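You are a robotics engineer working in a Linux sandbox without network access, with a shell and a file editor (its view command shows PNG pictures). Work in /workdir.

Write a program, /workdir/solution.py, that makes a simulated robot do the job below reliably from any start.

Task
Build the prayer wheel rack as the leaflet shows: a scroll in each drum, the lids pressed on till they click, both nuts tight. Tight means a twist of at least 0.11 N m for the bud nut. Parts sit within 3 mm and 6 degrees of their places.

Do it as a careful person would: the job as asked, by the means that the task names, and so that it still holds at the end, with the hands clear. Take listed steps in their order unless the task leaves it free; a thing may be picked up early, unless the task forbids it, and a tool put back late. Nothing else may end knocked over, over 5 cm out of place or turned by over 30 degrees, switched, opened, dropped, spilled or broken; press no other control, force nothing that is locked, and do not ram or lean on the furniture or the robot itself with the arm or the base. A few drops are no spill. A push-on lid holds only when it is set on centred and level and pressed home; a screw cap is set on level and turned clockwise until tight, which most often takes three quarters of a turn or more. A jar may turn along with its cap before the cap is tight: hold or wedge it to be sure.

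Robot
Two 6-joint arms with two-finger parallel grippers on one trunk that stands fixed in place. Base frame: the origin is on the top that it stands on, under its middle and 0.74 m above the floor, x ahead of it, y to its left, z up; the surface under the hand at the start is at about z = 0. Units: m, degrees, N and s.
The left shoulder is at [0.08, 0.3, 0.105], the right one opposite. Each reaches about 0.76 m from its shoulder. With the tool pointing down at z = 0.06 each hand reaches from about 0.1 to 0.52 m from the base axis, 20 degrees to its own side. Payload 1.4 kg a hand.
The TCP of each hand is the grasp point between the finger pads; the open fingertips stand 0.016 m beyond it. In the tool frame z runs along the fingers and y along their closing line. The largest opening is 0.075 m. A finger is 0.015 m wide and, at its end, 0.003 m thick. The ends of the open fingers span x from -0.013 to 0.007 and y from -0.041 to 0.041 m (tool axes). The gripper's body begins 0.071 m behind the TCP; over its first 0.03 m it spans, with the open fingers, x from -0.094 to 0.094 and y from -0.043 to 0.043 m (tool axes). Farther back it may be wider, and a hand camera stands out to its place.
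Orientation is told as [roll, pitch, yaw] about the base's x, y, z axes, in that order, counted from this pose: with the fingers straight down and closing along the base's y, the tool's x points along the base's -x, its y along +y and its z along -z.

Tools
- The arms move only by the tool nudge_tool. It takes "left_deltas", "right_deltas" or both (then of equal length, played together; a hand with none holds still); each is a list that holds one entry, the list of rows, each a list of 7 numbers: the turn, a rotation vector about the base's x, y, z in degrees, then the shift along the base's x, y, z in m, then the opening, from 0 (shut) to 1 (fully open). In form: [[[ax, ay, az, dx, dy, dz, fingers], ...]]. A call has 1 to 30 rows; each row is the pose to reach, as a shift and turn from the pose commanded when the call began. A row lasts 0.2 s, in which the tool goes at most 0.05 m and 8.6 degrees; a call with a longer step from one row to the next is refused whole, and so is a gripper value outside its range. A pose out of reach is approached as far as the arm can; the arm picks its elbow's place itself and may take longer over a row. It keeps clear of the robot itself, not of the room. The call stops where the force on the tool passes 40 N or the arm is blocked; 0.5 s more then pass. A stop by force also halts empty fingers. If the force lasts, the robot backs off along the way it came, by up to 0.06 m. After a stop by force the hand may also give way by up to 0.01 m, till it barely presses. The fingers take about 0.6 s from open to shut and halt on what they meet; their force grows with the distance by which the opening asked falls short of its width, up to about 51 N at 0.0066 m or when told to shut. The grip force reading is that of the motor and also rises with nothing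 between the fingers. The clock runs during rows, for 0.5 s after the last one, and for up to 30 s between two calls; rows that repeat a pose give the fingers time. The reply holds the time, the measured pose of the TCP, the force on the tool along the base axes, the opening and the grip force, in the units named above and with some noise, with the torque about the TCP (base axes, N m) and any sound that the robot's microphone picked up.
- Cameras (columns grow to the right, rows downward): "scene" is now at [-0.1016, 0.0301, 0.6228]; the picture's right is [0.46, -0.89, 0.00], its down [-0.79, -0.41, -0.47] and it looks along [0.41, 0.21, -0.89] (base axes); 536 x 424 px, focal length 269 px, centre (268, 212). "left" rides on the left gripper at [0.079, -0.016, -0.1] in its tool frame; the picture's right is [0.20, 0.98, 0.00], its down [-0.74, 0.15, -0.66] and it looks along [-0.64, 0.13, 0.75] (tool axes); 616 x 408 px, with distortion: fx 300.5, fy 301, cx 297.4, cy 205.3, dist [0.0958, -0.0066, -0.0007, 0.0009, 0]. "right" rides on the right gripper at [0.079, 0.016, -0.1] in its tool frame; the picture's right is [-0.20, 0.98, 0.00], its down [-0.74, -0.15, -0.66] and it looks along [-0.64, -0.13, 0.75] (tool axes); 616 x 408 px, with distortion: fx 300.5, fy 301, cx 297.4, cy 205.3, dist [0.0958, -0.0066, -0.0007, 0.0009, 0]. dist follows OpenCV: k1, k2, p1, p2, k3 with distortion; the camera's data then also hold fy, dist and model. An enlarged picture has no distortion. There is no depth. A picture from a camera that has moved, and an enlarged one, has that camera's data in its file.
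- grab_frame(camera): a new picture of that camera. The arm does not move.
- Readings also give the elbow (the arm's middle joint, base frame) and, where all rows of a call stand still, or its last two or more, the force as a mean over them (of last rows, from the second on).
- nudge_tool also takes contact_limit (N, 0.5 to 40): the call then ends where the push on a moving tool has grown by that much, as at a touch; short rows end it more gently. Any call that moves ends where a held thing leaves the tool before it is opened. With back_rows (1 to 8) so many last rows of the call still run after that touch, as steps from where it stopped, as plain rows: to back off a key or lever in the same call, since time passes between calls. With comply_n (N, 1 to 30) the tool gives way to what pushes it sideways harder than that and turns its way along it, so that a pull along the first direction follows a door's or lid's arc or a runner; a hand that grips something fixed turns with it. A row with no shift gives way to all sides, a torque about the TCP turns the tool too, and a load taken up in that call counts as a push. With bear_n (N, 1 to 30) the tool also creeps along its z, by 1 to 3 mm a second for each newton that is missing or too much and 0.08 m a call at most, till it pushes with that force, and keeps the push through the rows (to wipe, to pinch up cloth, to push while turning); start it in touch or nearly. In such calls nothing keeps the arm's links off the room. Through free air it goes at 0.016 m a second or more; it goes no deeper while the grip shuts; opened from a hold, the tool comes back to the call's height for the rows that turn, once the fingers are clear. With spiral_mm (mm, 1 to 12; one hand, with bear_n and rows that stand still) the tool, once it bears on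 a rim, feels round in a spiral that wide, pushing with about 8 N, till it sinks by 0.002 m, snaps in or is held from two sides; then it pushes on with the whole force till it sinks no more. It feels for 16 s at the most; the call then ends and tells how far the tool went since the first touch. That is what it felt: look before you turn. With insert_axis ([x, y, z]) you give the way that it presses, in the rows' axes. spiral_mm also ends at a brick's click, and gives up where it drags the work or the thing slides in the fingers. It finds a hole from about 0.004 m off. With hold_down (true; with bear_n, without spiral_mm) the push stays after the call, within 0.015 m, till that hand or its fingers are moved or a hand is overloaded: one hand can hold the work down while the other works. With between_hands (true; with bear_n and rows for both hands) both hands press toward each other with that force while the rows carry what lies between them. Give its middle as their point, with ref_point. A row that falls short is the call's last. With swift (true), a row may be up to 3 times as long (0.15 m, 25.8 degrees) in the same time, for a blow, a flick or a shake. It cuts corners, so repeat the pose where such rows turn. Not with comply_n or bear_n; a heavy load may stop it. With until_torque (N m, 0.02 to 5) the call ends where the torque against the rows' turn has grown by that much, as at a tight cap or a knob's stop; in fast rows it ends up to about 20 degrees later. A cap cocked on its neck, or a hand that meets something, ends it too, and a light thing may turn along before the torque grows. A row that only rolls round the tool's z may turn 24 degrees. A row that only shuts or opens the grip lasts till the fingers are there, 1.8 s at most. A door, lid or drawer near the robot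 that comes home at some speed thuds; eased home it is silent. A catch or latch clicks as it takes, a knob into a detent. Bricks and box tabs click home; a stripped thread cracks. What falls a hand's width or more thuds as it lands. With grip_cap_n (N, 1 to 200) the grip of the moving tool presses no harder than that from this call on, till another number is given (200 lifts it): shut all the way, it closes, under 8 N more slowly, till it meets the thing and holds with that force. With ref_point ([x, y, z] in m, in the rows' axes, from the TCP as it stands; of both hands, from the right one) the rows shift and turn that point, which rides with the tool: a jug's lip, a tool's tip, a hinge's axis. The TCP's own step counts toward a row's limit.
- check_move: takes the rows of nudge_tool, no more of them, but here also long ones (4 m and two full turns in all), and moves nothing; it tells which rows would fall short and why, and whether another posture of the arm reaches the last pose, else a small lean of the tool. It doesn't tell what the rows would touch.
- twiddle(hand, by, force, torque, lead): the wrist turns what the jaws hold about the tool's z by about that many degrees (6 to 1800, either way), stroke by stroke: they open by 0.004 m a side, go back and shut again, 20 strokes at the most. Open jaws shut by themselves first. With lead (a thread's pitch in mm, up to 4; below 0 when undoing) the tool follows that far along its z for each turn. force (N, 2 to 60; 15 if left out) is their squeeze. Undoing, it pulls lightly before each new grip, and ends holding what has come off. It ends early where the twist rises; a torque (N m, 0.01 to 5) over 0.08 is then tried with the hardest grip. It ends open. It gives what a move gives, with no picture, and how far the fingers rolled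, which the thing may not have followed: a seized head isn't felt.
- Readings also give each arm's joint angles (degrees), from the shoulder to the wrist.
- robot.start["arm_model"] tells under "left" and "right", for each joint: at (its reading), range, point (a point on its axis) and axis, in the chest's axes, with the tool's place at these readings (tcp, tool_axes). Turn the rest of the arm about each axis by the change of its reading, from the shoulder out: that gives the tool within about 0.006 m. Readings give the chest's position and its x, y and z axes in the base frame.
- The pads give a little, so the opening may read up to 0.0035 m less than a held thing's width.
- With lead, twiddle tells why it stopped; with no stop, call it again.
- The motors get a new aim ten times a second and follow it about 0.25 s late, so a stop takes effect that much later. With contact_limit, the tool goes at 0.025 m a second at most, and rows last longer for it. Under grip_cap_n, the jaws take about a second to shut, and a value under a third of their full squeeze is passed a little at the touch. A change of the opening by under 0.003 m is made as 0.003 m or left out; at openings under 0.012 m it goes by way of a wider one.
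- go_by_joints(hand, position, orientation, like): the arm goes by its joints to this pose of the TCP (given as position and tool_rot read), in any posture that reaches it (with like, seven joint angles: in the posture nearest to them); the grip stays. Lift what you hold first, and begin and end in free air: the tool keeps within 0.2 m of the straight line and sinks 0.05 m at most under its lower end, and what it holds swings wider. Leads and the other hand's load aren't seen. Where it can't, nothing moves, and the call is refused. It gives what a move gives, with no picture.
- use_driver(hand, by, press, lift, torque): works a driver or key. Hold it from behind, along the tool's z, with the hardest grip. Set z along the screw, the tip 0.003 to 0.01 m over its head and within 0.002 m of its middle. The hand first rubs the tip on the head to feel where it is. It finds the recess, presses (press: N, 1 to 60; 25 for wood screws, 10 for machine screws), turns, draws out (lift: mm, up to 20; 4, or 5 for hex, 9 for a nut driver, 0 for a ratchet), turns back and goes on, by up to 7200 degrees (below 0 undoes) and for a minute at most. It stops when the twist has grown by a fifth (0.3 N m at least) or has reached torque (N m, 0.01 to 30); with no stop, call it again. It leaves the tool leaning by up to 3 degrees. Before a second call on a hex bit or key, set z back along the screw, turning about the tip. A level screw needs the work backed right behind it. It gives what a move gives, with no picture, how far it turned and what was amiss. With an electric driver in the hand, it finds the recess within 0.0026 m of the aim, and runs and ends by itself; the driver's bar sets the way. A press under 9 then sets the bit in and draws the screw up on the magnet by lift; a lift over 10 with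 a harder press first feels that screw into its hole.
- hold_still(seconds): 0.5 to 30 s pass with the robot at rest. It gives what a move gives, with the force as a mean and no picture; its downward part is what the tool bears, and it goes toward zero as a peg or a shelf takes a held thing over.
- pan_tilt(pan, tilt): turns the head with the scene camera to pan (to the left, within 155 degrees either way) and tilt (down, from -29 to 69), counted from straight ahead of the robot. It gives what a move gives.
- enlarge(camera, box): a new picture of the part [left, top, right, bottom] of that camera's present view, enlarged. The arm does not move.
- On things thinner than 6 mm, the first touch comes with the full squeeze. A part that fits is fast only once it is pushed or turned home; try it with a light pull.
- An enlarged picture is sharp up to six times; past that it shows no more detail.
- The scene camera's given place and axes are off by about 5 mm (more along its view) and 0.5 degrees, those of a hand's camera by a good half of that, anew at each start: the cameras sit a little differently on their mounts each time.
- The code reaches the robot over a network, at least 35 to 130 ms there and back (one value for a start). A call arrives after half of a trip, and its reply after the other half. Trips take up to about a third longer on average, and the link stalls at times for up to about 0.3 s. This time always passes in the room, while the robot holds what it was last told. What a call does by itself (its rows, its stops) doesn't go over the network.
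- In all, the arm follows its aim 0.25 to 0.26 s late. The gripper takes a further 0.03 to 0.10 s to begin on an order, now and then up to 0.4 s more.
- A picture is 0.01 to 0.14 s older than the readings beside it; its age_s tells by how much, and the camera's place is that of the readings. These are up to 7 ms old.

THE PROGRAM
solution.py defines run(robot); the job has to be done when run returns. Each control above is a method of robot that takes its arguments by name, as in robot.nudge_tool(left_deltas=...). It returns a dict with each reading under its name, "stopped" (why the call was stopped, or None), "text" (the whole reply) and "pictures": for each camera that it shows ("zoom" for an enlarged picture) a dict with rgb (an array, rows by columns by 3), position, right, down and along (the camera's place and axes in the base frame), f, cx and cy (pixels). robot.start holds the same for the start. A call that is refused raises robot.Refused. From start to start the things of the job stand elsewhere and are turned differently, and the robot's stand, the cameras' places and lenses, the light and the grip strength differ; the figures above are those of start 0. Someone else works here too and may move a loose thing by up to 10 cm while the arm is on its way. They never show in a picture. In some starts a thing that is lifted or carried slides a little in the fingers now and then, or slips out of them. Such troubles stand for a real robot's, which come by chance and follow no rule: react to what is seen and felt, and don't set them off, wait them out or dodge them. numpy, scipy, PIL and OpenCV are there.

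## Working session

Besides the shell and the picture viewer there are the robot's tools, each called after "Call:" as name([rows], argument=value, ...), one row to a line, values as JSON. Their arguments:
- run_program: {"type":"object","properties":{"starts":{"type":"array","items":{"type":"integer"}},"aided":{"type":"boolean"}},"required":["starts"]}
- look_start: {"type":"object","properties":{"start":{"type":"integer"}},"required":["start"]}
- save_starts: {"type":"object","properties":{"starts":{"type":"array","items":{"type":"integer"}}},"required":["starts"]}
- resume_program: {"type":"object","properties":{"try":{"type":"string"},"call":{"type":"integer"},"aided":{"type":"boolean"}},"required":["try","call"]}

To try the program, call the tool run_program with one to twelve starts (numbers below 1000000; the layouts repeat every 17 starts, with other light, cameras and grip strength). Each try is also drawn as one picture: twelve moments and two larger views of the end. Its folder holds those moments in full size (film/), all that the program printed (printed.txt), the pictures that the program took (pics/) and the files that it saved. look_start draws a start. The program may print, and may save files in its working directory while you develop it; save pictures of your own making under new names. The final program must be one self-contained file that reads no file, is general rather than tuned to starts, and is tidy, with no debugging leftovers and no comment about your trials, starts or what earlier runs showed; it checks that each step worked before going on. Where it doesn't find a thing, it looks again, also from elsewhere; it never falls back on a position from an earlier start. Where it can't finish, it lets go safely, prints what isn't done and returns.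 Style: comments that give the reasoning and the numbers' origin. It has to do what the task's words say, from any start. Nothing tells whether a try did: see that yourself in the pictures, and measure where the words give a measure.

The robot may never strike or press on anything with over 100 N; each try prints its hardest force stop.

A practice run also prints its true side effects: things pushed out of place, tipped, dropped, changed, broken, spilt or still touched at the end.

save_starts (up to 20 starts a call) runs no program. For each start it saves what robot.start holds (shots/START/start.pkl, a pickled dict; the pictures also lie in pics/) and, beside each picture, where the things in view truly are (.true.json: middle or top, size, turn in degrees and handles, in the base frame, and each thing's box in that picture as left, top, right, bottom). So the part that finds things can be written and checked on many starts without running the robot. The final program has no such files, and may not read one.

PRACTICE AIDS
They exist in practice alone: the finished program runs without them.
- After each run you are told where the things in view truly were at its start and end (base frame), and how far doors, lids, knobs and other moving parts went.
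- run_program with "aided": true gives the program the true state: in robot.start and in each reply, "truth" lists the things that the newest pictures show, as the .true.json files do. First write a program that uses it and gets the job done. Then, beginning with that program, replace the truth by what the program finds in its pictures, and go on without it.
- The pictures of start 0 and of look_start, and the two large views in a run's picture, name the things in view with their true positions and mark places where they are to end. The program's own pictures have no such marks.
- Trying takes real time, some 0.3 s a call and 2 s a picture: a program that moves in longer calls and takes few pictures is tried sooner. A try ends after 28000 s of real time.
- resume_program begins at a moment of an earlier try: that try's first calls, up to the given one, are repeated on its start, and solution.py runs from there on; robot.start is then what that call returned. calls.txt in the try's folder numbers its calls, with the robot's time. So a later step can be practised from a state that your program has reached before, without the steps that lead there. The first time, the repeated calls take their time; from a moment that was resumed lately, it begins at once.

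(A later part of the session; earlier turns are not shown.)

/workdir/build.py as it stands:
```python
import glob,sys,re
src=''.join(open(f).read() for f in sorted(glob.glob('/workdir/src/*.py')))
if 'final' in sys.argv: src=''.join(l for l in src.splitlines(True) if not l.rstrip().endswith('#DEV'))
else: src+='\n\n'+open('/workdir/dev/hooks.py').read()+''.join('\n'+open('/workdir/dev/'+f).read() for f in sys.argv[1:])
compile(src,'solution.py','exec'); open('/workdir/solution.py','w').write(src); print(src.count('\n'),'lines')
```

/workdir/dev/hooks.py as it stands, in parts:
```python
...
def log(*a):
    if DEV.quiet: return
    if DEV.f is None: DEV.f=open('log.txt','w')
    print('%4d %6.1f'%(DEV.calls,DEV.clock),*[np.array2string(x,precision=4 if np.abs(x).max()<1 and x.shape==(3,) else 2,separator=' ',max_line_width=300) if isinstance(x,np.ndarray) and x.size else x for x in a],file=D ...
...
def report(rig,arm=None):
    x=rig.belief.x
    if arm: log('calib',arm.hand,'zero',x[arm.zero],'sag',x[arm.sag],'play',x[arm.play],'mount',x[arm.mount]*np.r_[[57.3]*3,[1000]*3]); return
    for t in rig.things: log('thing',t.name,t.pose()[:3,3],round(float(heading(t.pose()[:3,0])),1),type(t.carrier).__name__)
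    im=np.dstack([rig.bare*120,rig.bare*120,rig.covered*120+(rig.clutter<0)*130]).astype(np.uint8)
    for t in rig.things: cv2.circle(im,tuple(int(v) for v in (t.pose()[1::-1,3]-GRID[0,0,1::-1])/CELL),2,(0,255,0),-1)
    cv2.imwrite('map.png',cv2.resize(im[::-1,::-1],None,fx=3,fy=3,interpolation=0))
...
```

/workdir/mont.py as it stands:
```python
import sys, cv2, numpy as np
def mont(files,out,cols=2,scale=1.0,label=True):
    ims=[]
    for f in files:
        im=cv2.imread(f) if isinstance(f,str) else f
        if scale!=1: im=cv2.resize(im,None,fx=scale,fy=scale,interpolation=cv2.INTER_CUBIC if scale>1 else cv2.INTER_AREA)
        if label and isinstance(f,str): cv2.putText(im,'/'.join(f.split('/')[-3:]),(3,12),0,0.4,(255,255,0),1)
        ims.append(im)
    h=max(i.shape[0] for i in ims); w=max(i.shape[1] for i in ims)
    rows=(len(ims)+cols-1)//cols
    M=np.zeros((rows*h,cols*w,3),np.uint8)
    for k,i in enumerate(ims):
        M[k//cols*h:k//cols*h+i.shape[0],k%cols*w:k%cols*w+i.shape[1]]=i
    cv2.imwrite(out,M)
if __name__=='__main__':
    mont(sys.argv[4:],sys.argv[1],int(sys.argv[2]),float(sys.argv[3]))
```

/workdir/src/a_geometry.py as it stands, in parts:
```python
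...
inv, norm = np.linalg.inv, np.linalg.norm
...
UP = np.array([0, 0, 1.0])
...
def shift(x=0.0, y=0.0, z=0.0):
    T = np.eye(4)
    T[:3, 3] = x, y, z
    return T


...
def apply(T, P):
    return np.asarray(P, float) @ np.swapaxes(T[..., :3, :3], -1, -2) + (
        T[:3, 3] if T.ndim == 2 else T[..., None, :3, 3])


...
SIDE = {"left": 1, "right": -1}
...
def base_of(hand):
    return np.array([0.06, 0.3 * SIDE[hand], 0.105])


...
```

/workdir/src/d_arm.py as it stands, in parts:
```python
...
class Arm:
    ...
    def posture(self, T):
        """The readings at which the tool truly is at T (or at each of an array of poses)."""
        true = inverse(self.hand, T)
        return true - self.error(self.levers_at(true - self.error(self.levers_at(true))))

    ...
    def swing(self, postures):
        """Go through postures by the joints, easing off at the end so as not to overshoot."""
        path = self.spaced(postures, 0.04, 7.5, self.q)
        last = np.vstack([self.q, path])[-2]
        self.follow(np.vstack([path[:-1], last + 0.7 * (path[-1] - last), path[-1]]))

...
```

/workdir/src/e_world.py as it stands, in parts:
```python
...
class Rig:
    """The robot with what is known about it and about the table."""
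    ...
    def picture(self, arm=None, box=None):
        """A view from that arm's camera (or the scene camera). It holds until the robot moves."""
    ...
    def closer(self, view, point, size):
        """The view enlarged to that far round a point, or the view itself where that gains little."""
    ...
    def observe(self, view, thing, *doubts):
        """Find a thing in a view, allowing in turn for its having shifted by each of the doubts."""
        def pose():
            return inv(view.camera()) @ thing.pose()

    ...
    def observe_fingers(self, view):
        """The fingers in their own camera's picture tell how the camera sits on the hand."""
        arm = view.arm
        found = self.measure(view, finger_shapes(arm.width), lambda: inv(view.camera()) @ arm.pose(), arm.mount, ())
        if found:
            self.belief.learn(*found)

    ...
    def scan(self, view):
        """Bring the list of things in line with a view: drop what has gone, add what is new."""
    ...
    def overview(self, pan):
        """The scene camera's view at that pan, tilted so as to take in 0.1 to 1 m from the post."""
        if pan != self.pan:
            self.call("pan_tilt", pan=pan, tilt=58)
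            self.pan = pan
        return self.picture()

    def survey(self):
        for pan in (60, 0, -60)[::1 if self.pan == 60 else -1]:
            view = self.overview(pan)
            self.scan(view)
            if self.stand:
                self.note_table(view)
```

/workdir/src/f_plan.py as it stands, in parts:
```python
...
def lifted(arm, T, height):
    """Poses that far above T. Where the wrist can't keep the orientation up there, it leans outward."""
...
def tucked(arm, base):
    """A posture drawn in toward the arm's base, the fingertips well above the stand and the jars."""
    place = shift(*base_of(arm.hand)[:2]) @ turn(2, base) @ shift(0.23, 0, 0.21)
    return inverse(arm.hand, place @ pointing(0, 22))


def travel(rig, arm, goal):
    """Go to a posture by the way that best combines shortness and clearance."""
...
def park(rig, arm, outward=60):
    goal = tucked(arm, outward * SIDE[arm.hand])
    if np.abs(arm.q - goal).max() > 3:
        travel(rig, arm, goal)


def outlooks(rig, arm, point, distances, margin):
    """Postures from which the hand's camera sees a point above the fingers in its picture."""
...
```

```bash
cd /workdir/runs/010_start1 && grep -v "like\|fit fingers" log.txt | cut -c1-230 | grep -v "^ *[0-9]* *[0-9.]* fit .* scene OK" | head -120
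```

```text
   2    4.2 follow left miss [-0.01 -1.12  0.28 -0.16  1.11 -0.45] mm [-4.1  -0.09  2.9 ] way [ 1. -1.  1. -1.  1. -1.]
   4    8.3 follow right miss [-0.09 -1.14  2.33 -0.39 -1.63  0.18] mm [-7.8   3.09 -7.  ] way [-1. -1.  1. -1. -1.  1.]
   7   10.2 found stand [0.2719 0.0779 0.    ] 90.48713613462772
   8   10.2 found rail [0.1913 0.0663 0.    ] 91.67206128144856
   9   10.2 found lid [0.3686 0.1358 0.    ] -0.006641844807481978
  10   10.2 found drum [ 0.1941 -0.1539  0.    ] -0.006802288822414298
  11   10.2 found lid [ 0.3274 -0.1589  0.    ] 0.004275908006646044
  12   10.2 found scroll [ 0.2654 -0.2674  0.    ] 0.004358286111518758
  13   10.2 found lid [ 0.5043 -0.2432  0.    ] 0.0029400054462986637
  15   10.2 found bush [0.1098 0.1217 0.    ] 8.173632490891156e-05
  18   10.2 found bush [ 0.1174 -0.006   0.    ] 0.00033330023371183344
  19   10.2 found nut [ 0.3925 -0.1836  0.    ] 0.0008818880244962111
  22   10.2 found bush [ 0.3399  0.0562 -0.    ] 1.989008906827871e-05
  38   21.5 found drum [0.1887 0.3321 0.    ] -0.006032840132430705
  39   21.5 found scroll [ 0.1904 -0.3506  0.    ] 0.0023591748397777876
  40   21.5 found scroll [0.3855 0.5356 0.    ] 3.199130791057086e-05
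  45   21.5 found nut [0.392  0.4329 0.    ] 0.0002100447902708324
  47   21.5 found scroll [ 0.2604 -0.2777  0.    ] -5.066769670635682e-05
  56   29.4 gone bush [0.1098 0.1226 0.    ]
  56   29.4 gone bush [ 0.117  -0.0051 -0.    ]
  56   29.4 gone bush [ 0.3396  0.0568 -0.    ]
  58   29.4 found drum [ 0.1968 -0.1728  0.    ] -0.0028676019663548616
  59   29.4 found lid [ 0.3324 -0.1776  0.    ] 0.013036067823321805
  61   29.4 found nut [ 0.3999 -0.2041  0.    ] 0.0005542528284111164
  63   29.4 found lid [0.3687 0.1172 0.    ] 0.0033672063424283515
  64   29.4 found bush [ 0.1223 -0.025  -0.    ] -0.00011935271525025179
  65   29.4 found bush [ 0.1142  0.1022 -0.    ] 4.753339562264695e-06
  66   29.4 found bush [ 0.3446  0.037  -0.    ] 6.372269082003741e-06
  73   29.4 travel left way 2 of 16 rows 22 room 0.054 [-59.86  -9.62 102.74  73.15  14.69  46.08]
  74   40.0 follow left miss [-0.46  0.24  0.02 -0.19  0.06 -0.02] mm [-1.05 -1.85 -0.93] way [-1. -1.  1. -1.  1.  1.]
  75   40.0 fit stand left OK share 0.65 n 422 maha 1.5 d [ -0.87   1.    -0.32 -14.6  -13.48   3.93] sd [0.0829 0.1559 0.1381]
  75   40.0 calib left zero [-0.59 -1.61  1.44  1.51 -0.08  0.87] sag [-1.43  1.51  0.14  0.01] play [-0.01 -0.01  0.    0.01 -0.    0.03] mount [ 0.23 -0.05  0.15 -3.71 -1.04  8.15]
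  75   40.0 travel left way 2 of 16 rows 11 room 0.058 [-22.95   2.27  94.04  80.23 -19.82  95.  ]
  76   44.3 follow left miss [ 0.25  0.11  0.02  0.05  0.11 -0.03] mm [ 0.87  1.32 -0.83] way [ 1. -1.  1. -1. -1.  1.]
  77   44.3 fit stand left OK share 0.57 n 284 maha 14.3 d [ 1.01 -0.43  0.16 -4.39  9.07  1.59] sd [0.3594 0.1361 0.5262]
  77   44.3 calib left zero [ 0.07 -0.73  0.16  0.72 -0.31 -0.37] sag [2.34 1.55 4.59 1.62] play [ 0.16  0.02 -0.07 -0.17  0.03 -0.28] mount [ 0.26 -0.    0.14 -3.82 -0.99  8.15]
  77   44.3 travel left way 0 of 16 rows 14 room 0.047 [-40.74 -20.16  98.54  81.99  -6.29 -17.75]
  78   49.7 follow left miss [-0.01 -0.31  0.05  0.21  0.11  0.22] mm [-1.17  1.19  0.6 ] way [-1. -1.  1.  1.  1. -1.]
  79   49.7 fit stand left OK share 0.68 n 406 maha 1.6 d [-0.07  0.07 -0.12 -1.67 -0.38 -0.08] sd [0.2283 0.2229 0.3035]
  79   49.7 calib left zero [ 0.06 -0.81  0.16  0.73 -0.27 -0.27] sag [3.36 1.13 7.85 1.08] play [ 0.12 -0.03 -0.03 -0.06  0.03 -0.02] mount [ 0.27 -0.06  0.15 -3.67 -0.99  8.18]
  79   49.7 travel left way 2 of 16 rows 5 room 0.052 [ -0.16 -34.51 121.41  77.92 -37.52 -66.75]
  80   52.3 follow left miss [-0.11 -0.28 -0.12  0.21  0.12  0.14] mm [-1.01 -0.    0.95] way [ 1. -1.  1. -1. -1. -1.]
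  81   52.3 fit stand left OK share 0.68 n 406 maha 12.9 d [-0.07 -0.31  0.18 -1.74  2.26 -3.56] sd [0.5251 0.2709 0.2776]
  81   52.3 calib left zero [-0.41  0.64 -0.09  0.55 -0.27  0.11] sag [ 0.16 -1.4   6.13 -0.91] play [ 0.08  0.01 -0.16 -0.13 -0.13 -0.15] mount [ 0.26 -0.08  0.15 -3.63 -1.    8.17]
  89   55.9 found drum [0.1145 0.4786 0.    ] -0.0016950579510323686
 119   61.5 travel left way 0 of 16 rows 14 room 0.050 [ 60.   -16.38  99.02  75.37   0.    -0.  ]
 120   71.5 follow left miss [-0.   -0.05  0.43 -0.18 -0.17 -0.18] mm [ 0.1  -0.59 -1.8 ] way [ 1.  1. -1. -1.  1.  1.]
 120   71.5 travel right way 0 of 16 rows 23 room 0.060 [ 52.28 -13.56 102.34  62.7    9.71  17.24]
 121   76.6 follow right miss [-0.14  0.28  0.84  0.04  0.3   0.05] mm [-1.46 -1.65 -5.9 ] way [ 1.  1.  1. -1.  1.  1.]
 122   76.6 fit stand right BAD share 0.35 n 397 maha 18.8 d [  0.94   4.34   2.9   -1.16 -15.97 -50.63] sd [1.08 0.52 0.8 ]
 122   76.6 calib right zero [0. 0. 0. 0. 0. 0.] sag [0. 0. 0. 0.] play [0. 0. 0. 0. 0. 0.] mount [ 0.01  0.03 -0.   -1.19  0.25  2.43]
 122   76.6 travel right way 8 of 16 rows 6 room 0.040 [ 76.06  -8.5  114.72  41.07 -24.44 -32.79]
 123   79.5 follow right miss [ 0.16 -0.15 -0.15 -0.16  0.09  0.06] mm [-0.81  1.48  1.91] way [ 1.  1.  1. -1. -1. -1.]
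 124   79.5 fit stand right OK share 0.66 n 396 maha 22.4 d [  0.27   6.33   1.47 -32.01 -23.44 -16.95] sd [0.0899 0.2488 0.161 ]
 124   79.5 calib right zero [ 5.21 -1.03  0.06 -2.24 -2.84 -6.26] sag [-1.1   0.07 -0.62 -1.  ] play [ 0.09 -0.    0.   -0.01 -0.06 -0.19] mount [-0.   -0.    0.01 -1.1   0.23  2.42]
 124   79.5 travel right way 0 of 16 rows 4 room 0.035 [ 64.51  23.69  66.74  82.13 -13.91 -49.72]
 125   81.9 follow right miss [ 0.11 -0.44  0.32  0.16 -0.02 -0.14] mm [-1.56 -1.53  1.31] way [-1.  1. -1.  1.  1. -1.]
 126   81.9 fit stand right BAD share 0.54 n 432 maha 40.2 d [-1.99  1.27  1.05 -3.37 -3.13  7.01] sd [0.0909 0.1661 0.1539]
 126   81.9 calib right zero [ 5.21 -1.02  0.05 -2.22 -2.84 -6.28] sag [-1.08  0.06 -0.61 -1.  ] play [ 0.03 -0.    0.   -0.   -0.02 -0.03] mount [-0.02  0.02  0.01 -1.14  0.22  2.43]
 126   81.9 travel right way 2 of 16 rows 10 room 0.048 [ 31.37  24.59  73.79  81.33  32.52 -91.3 ]
 127   86.0 follow right miss [ 0.15  0.13 -0.24  0.54 -1.41  0.25] mm [-0.24 -2.4  -2.82] way [ 1.  1.  1.  1. -1. -1.]
 128   86.0 fit stand right BAD share 0.43 n 229 maha 20.5 d [ 2.7   1.46  1.3  -3.05 20.03 -5.42] sd [0.2792 0.1748 0.7332]
 128   86.0 calib right zero [ 5.2  -1.03  0.06 -2.25 -2.83 -6.27] sag [-1.09  0.07 -0.62 -1.  ] play [ 0. -0.  0. -0. -0. -0.] mount [-0.01  0.01  0.   -1.12  0.26  2.41]
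 128   86.0 travel right way 12 of 16 rows 27 room 0.061 [-60.   -16.38  99.02  75.37  -0.     0.  ]
 130   94.1 follow right miss [ 0.2  -1.26  2.11 -0.14 -1.87 -0.19] mm [-7.5   3.99 -5.7 ] way [-1. -1.  1. -1. -1.  1.]
 130   94.1 thing stand [ 0.2766  0.0681 -0.0002] 89.6 NoneType
 130   94.1 thing rail [0.1959 0.0585 0.    ] 90.8 NoneType
 130   94.1 thing lid [0.376  0.1265 0.    ] -0.0 NoneType
 130   94.1 thing drum [ 0.1973 -0.1607 -0.    ] -0.0 NoneType
 130   94.1 thing lid [ 0.3312 -0.1674 -0.    ] 0.0 NoneType
 130   94.1 thing scroll [ 0.2685 -0.2754  0.    ] 0.0 NoneType
 130   94.1 thing lid [ 0.5097 -0.2547  0.    ] 0.0 NoneType
 130   94.1 thing nut [ 0.3989 -0.1944  0.    ] 0.0 NoneType
 130   94.1 thing drum [0.2017 0.3336 0.    ] -0.0 NoneType
 130   94.1 thing scroll [ 0.197  -0.3476  0.    ] 0.0 NoneType
 130   94.1 thing scroll [0.4007 0.5358 0.    ] 0.0 NoneType
 130   94.1 thing nut [0.4066 0.4332 0.    ] 0.0 NoneType
 130   94.1 thing scroll [ 0.2684 -0.2758  0.    ] -0.0 NoneType
 130   94.1 thing drum [ 0.1968 -0.1634 -0.    ] -0.0 NoneType
 130   94.1 thing lid [ 0.3328 -0.1696  0.    ] 0.0 NoneType
 130   94.1 thing nut [ 0.4002 -0.1967  0.    ] 0.0 NoneType
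 130   94.1 thing lid [0.3725 0.1246 0.    ] 0.0 NoneType
 130   94.1 thing bush [ 0.1249 -0.0159 -0.    ] -0.0 NoneType
 130   94.1 thing bush [ 0.1177  0.1115 -0.    ] 0.0 NoneType
 130   94.1 thing bush [ 0.3476  0.0445 -0.    ] 0.0 NoneType
 130   94.1 thing drum [0.114  0.4808 0.    ] -0.0 NoneType
```

View /workdir/runs/010_start1/film.png

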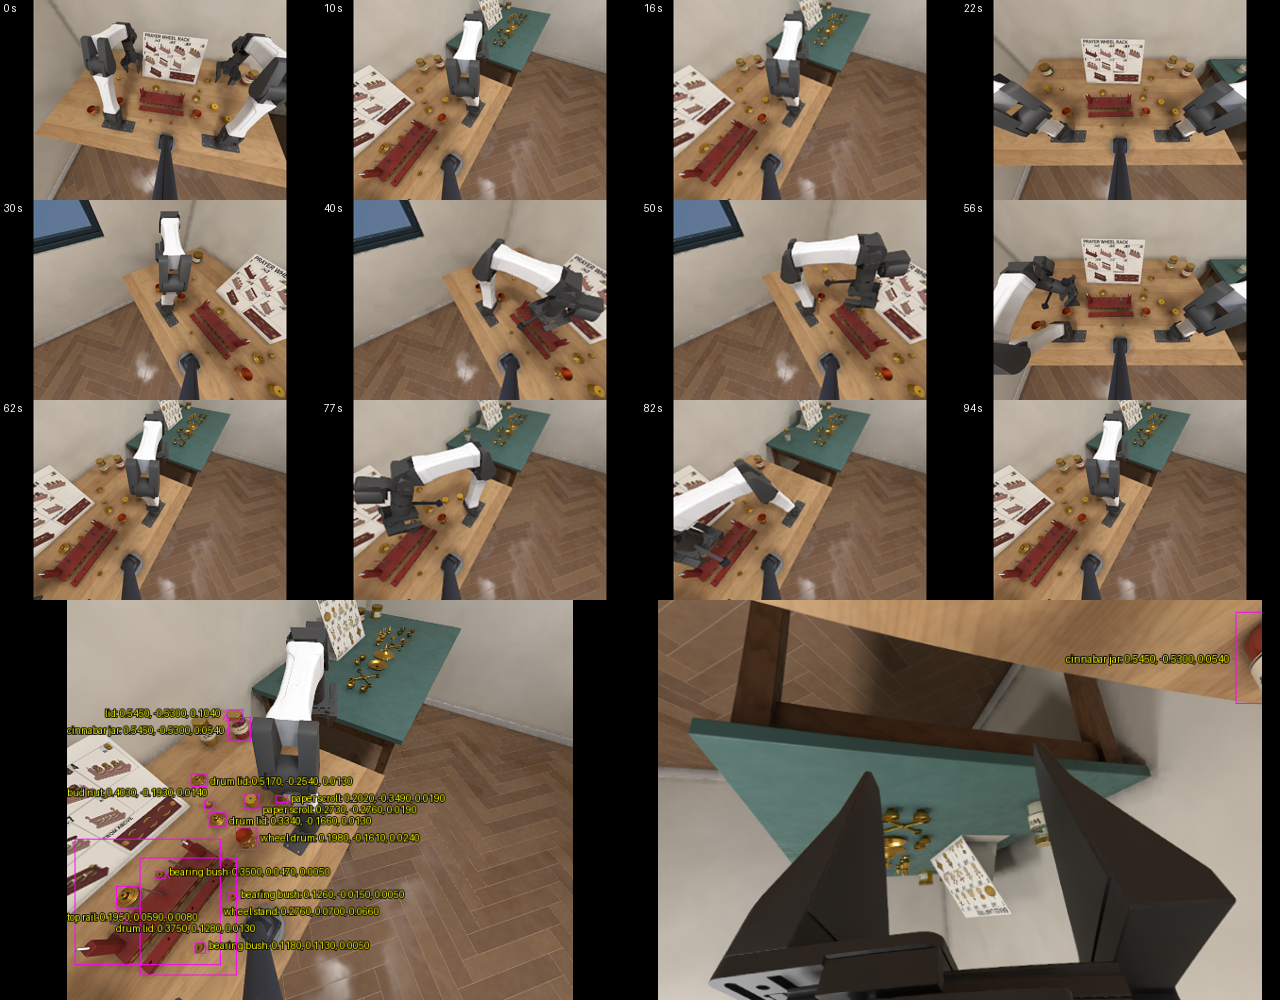

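```bash
cd /workdir/runs/010_start1 && ls fits | tr '\n' ' ' | cut -c1-1500; python /workdir/mont.py /tmp/m.png 3 0.62 fits/0075.jpg fits/0077.jpg fits/0079.jpg fits/0081.jpg fits/0122.jpg fits/0124.jpg fits/0126.jpg fits/0128.jpg; grep "fit fingers" log.txt | cut -c1-200
```

```text
0007.jpg 0008.jpg 0009.jpg 0010.jpg 0011.jpg 0012.jpg 0013.jpg 0015.jpg 0018.jpg 0019.jpg 0022.jpg 0038.jpg 0039.jpg 0040.jpg 0045.jpg 0047.jpg 0058.jpg 0059.jpg 0061.jpg 0063.jpg 0064.jpg 0065.jpg 0066.jpg 0075.jpg 0077.jpg 0077_stand_2.pkl 0079.jpg 0081.jpg 0081_stand_4.pkl 0089.jpg 0122.jpg 0122_stand_5.pkl 0124.jpg 0126.jpg 0126_stand_7.pkl 0128.jpg 0128_stand_8.pkl 
   1    0.0 fit fingers left OK share 0.90 n 174 maha 7.0 d [-0.01 -0.21 -0.16  4.88  2.88 -7.12] sd [0.0994 0.1031 0.1856]
   3    4.2 fit fingers right OK share 0.90 n 170 maha 0.6 d [ 0.03  0.03  0.02  1.55  1.47 -1.63] sd [0.1027 0.1051 0.2005]
  75   40.0 fit fingers left OK share 0.90 n 174 maha 0.1 d [ 0.03 -0.02  0.01 -0.    0.    0.  ] sd [0.0812 0.0873 0.1459]
  77   44.3 fit fingers left OK share 0.86 n 167 maha 0.1 d [ 0.   -0.01  0.03 -0.    0.   -0.03] sd [0.0752 0.0783 0.1317]
  79   49.7 fit fingers left OK share 0.87 n 174 maha 0.1 d [-0.   -0.   -0.    0.03 -0.   -0.04] sd [0.0692 0.0709 0.1214]
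  81   52.3 fit fingers left OK share 0.87 n 173 maha 0.0 d [ 0.01 -0.01  0.01  0.    0.01  0.01] sd [0.0654 0.0654 0.115 ]
 122   76.6 fit fingers right OK share 0.90 n 170 maha 0.2 d [-0.   -0.03 -0.   -0.05 -0.   -0.05] sd [0.0854 0.0889 0.1556]
 124   79.5 fit fingers right OK share 0.89 n 170 maha 0.1 d [ 0.02 -0.    0.02 -0.02 -0.01  0.01] sd [0.0772 0.0809 0.1377]
 126   81.9 fit fingers right OK share 0.90 n 170 maha 0.1 d [0.01 0.01 0.01 0.03 0.02 0.01] sd [0.0722 0.0731 0.1267]
 128   86.0 fit fingers right OK share 0.87 n 170 maha 0.2 d [-0.01 -0.    0.    0.02  0.    0.04] sd [0.0698 0.0688 0.1203]
```

View /tmp/m.png

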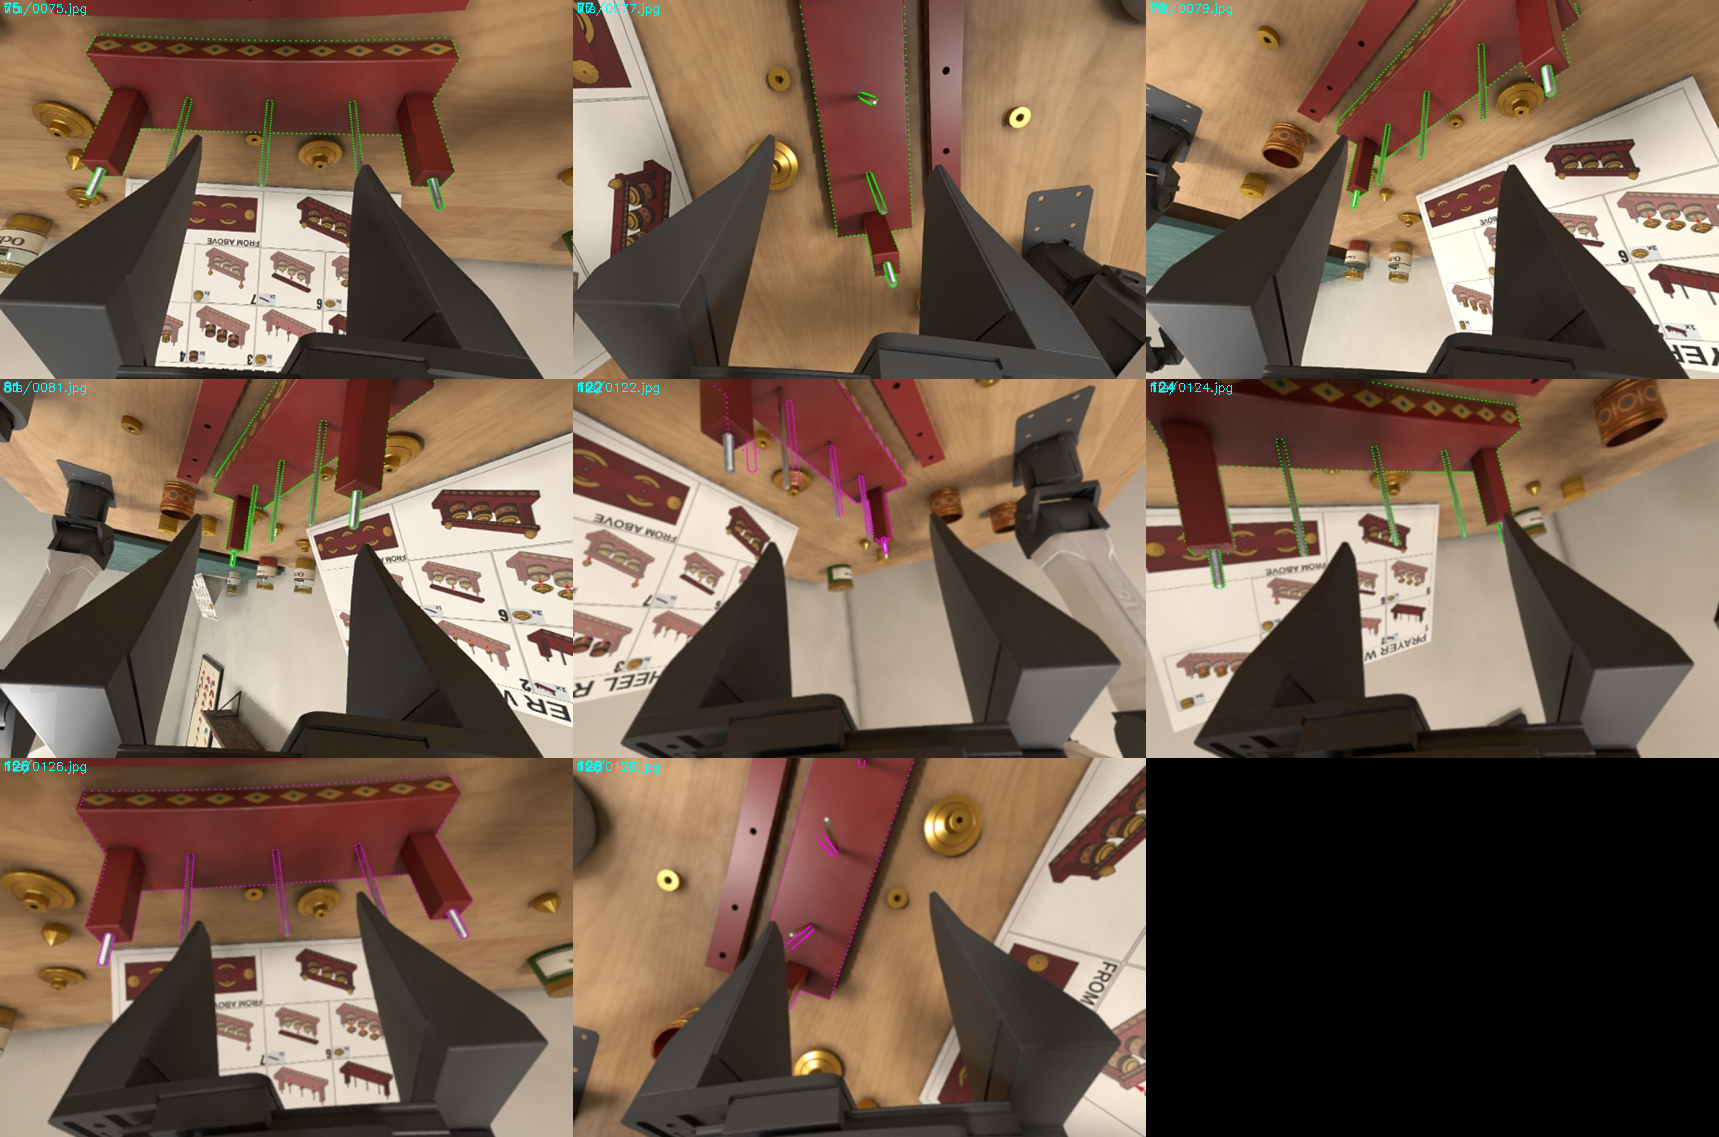

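```bash
cd /workdir && python - <<'E'
import re
p='src/e_world.py'; s=open(p).read()
s=s.replace("""            view = self.overview(pan)
            self.scan(view)
""","""            view = self.overview(pan)
            if self.stand:  # seen again from another pan, it shows how the camera sits on the head
                self.observe(self.closer(view, apply(self.stand.pose(), 0.04 * UP), 0.17), self.stand)
            self.scan(view)
""")
open(p,'w').write(s)
E
cat > dev/collect.py <<'E'
def run(robot):
    rig = Rig(robot); data=[]; rng=np.random.default_rng(1)
    for arm in rig.arms:
        rig.observe_fingers(rig.picture(arm))
        start = arm.pose()
        arm.swing([arm.posture(lifted(arm, shift(*-0.08 * (start[:3, 3] - base_of(arm.hand))) @ start, 0.05)),
                   tucked(arm, arm.q[0]), tucked(arm, 60 * SIDE[arm.hand])])
    rig.survey(); report(rig)
    for arm in rig.arms:
        Q = np.vstack([outlooks(rig, arm, apply(rig.stand.pose(), [x,0,0.05]), (0.22,0.26, 0.33, 0.42), 0.055) for x in (-.06,0,.06)])
        visited=[arm.q]
        for k in range(18):
            novelty = np.min([norm((Q - q)*[1,1,1,1,1,.5], axis=1) for q in visited], 0)
            q=Q[np.argmax(np.minimum(novelty, 45) - 0.15 * norm(Q - arm.q, axis=1))]; visited.append(q)
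            try:
                travel(rig, arm, q)
                for rep in range(2 if k%3==0 else 1):
                    if rep: arm.swing([q+3*np.sign(q-before)]); before=arm.q; arm.swing([q])
                    else: before=visited[-2]
                    v=rig.picture(arm); pic=dict(v.picture); pic['rgb']=cv2.imencode('.png',pic['rgb'])[1]
                    data.append(dict(hand=arm.hand,q=arm.q,cmd=arm.command,pic=pic,lens=arm.lens,mount=rig.belief.x[arm.mount],rep=rep))
            except Setback as e: log('setback',e)
        park(rig, arm)
    _pk.dump(data,open('data.pkl','wb'))
E
python build.py collect.py
```

```text
1342 lines
```

Call:
run_program(starts=[1,18,35])

```text
start 1: the program ran to its end; ended at 178 s after 174 calls; force stops 0; side effects: none; picture: runs/011_start1/film.png
truly, at the start (base frame, m): wheel stand middle [0.276, 0.07, 0.066], turned -90.0 degrees; wheel drum middle [0.201, 0.335, 0.024], turned -49.0 degrees; paper scroll middle [0.401, 0.543, 0.019], turned 147.0 degrees; bearing bush middle [0.118, 0.113, 0.005], turned 10.0 degrees; wheel drum middle [0.11, 0.483, 0.024], turned 135.0 degrees; paper scroll middle [0.273, -0.276, 0.019], turned 119.0 degrees; bearing bush middle [0.126, -0.015, 0.005], turned -129.0 degrees; wheel drum middle [0.198, -0.161, 0.024], turned 4.0 degrees; paper scroll middle [0.202, -0.349, 0.019], turned 65.0 degrees; top rail middle [0.195, 0.059, 0.008], turned -89.0 degrees; drum lid middle [0.375, 0.128, 0.013], turned -180.0 degrees; drum lid middle [0.334, -0.166, 0.013], turned -34.0 degrees; drum lid middle [0.517, -0.254, 0.013], turned -170.0 degrees; bud nut middle [0.408, 0.439, 0.014], turned -23.0 degrees; bud nut middle [0.403, -0.193, 0.014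], turned -98.0 degrees; lid middle [0.545, -0.53, 0.104], turned -90.0 degrees
truly, at the end (base frame, m): wheel stand middle [0.276, 0.07, 0.066], turned -90.0 degrees; bearing bush middle [0.35, 0.047, 0.005], turned -91.0 degrees; wheel drum middle [0.201, 0.335, 0.024], turned -49.0 degrees; bearing bush middle [0.118, 0.113, 0.005], turned 10.0 degrees; wheel drum middle [0.11, 0.483, 0.024], turned 135.0 degrees; paper scroll middle [0.273, -0.276, 0.019], turned 119.0 degrees; bearing bush middle [0.126, -0.015, 0.005], turned -129.0 degrees; wheel drum middle [0.198, -0.161, 0.024], turned 4.0 degrees; paper scroll middle [0.202, -0.349, 0.019], turned 65.0 degrees; top rail middle [0.195, 0.059, 0.008], turned -89.0 degrees; drum lid middle [0.375, 0.128, 0.013], turned -180.0 degrees; drum lid middle [0.334, -0.166, 0.013], turned -34.0 degrees; bud nut middle [0.408, 0.439, 0.014], turned -23.0 degrees; bud nut middle [0.403, -0.193, 0.014], turned -98.0 degrees; cinnabar jar middle [0.545, -0.53, 0.054], turned -90.0 degrees; lid middle [0.585, 0.61, 0.065], turned -90.0 degrees

start 18: the program ran to its end; ended at 168 s after 172 calls; force stops 0; side effects: none; picture: runs/011_start18/film.png
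truly, at the start (base frame, m): wheel stand middle [0.276, 0.07, 0.066], turned -90.0 degrees; bearing bush middle [0.35, 0.047, 0.005], turned -91.0 degrees; wheel drum middle [0.201, 0.335, 0.024], turned -49.0 degrees; paper scroll middle [0.401, 0.543, 0.019], turned 147.0 degrees; bearing bush middle [0.118, 0.113, 0.005], turned 10.0 degrees; wheel drum middle [0.11, 0.483, 0.024], turned 135.0 degrees; paper scroll middle [0.273, -0.276, 0.019], turned 119.0 degrees; bearing bush middle [0.126, -0.015, 0.005], turned -129.0 degrees; wheel drum middle [0.198, -0.161, 0.024], turned 4.0 degrees; paper scroll middle [0.202, -0.349, 0.019], turned 65.0 degrees; top rail middle [0.195, 0.059, 0.008], turned -89.0 degrees; drum lid middle [0.375, 0.128, 0.013], turned -180.0 degrees; drum lid middle [0.334, -0.166, 0.013], turned -34.0 degrees; drum lid middle [0.517, -0.254, 0.013], turned -170.0 degrees; bud nut middle [0.408, 0.439, 0.014], turned -23.0 degrees; bud nut middle [0.403, -0.193, 0.014], turned -98.0 degrees
truly, at the end (base frame, m): wheel stand middle [0.276, 0.07, 0.066], turned -90.0 degrees; bearing bush middle [0.35, 0.047, 0.005], turned -91.0 degrees; wheel drum middle [0.201, 0.335, 0.024], turned -49.0 degrees; bearing bush middle [0.118, 0.113, 0.005], turned 10.0 degrees; wheel drum middle [0.11, 0.483, 0.024], turned 135.0 degrees; paper scroll middle [0.273, -0.276, 0.019], turned 119.0 degrees; bearing bush middle [0.126, -0.015, 0.005], turned -129.0 degrees; wheel drum middle [0.198, -0.161, 0.024], turned 4.0 degrees; paper scroll middle [0.202, -0.349, 0.019], turned 65.0 degrees; top rail middle [0.195, 0.059, 0.008], turned -89.0 degrees; drum lid middle [0.375, 0.128, 0.013], turned -180.0 degrees; drum lid middle [0.334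, -0.166, 0.013], turned -34.0 degrees; drum lid middle [0.517, -0.254, 0.013], turned -170.0 degrees; bud nut middle [0.408, 0.439, 0.014], turned -23.0 degrees; bud nut middle [0.403, -0.193, 0.014], turned -98.0 degrees; cinnabar jar middle [0.545, -0.53, 0.054], turned -90.0 degrees

start 35: the program ran to its end; ended at 180 s after 160 calls; force stops 0; side effects: none; picture: runs/011_start35/film.png
truly, at the start (base frame, m): wheel stand middle [0.276, 0.07, 0.066], turned -90.0 degrees; bearing bush middle [0.35, 0.047, 0.005], turned -91.0 degrees; wheel drum middle [0.201, 0.335, 0.024], turned -49.0 degrees; paper scroll middle [0.401, 0.543, 0.019], turned 147.0 degrees; bearing bush middle [0.118, 0.113, 0.005], turned 10.0 degrees; wheel drum middle [0.11, 0.483, 0.024], turned 135.0 degrees; paper scroll middle [0.273, -0.276, 0.019], turned 119.0 degrees; bearing bush middle [0.126, -0.015, 0.005], turned -129.0 degrees; wheel drum middle [0.198, -0.161, 0.024], turned 4.0 degrees; paper scroll middle [0.202, -0.349, 0.019], turned 65.0 degrees; top rail middle [0.195, 0.059, 0.008], turned -89.0 degrees; drum lid middle [0.375, 0.128, 0.013], turned -180.0 degrees; drum lid middle [0.334, -0.166, 0.013], turned -34.0 degrees; drum lid middle [0.517, -0.254, 0.013], turned -170.0 degrees; bud nut middle [0.408, 0.439, 0.014], turned -23.0 degrees; bud nut middle [0.403, -0.193, 0.014], turned -98.0 degrees
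truly, at the end (base frame, m): wheel stand middle [0.276, 0.07, 0.066], turned -90.0 degrees; bearing bush middle [0.35, 0.047, 0.005], turned -91.0 degrees; wheel drum middle [0.201, 0.335, 0.024], turned -49.0 degrees; paper scroll middle [0.401, 0.543, 0.019], turned 147.0 degrees; bearing bush middle [0.118, 0.113, 0.005], turned 10.0 degrees; wheel drum middle [0.11, 0.483, 0.024], turned 135.0 degrees; paper scroll middle [0.273, -0.276, 0.019], turned 119.0 degrees; bearing bush middle [0.126, -0.015, 0.005], turned -129.0 degrees; wheel drum middle [0.198, -0.161, 0.024], turned 4.0 degrees; top rail middle [0.195, 0.059, 0.008], turned -89.0 degrees; drum lid middle [0.375, 0.128, 0.013], turned -180.0 degrees; drum lid middle [0.334, -0.166, 0.013], turned -34.0 degrees; drum lid middle [0.517, -0.254, 0.013], turned -170.0 degrees; bud nut middle [0.408, 0.439, 0.014], turned -23.0 degrees; bud nut middle [0.403, -0.193, 0.014], turned -98.0 degrees; cinnabar jar middle [0.545, -0.53, 0.054], turned -90.0 degrees
```

```bash
cd /workdir/runs; for r in 01[1-3]*; do echo $r; grep -c follow $r/log.txt; grep "setback\|TEXT n\|gone" $r/log.txt | cut -c1-200 | head; grep " thing " $r/log.txt | awk '{print $4}' | sort | uniq -c | tr '\n' ' '; done
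```

```text
011_start1
64
      3 bush       2 drum       3 lid       2 nut       1 rail       3 scroll       1 stand 011_start18
64
      3 bush       2 drum       3 lid       2 nut       1 rail       3 scroll       1 stand 011_start35
64
      3 bush       1 drum       3 lid       2 nut       1 rail       3 scroll       1 stand 
```

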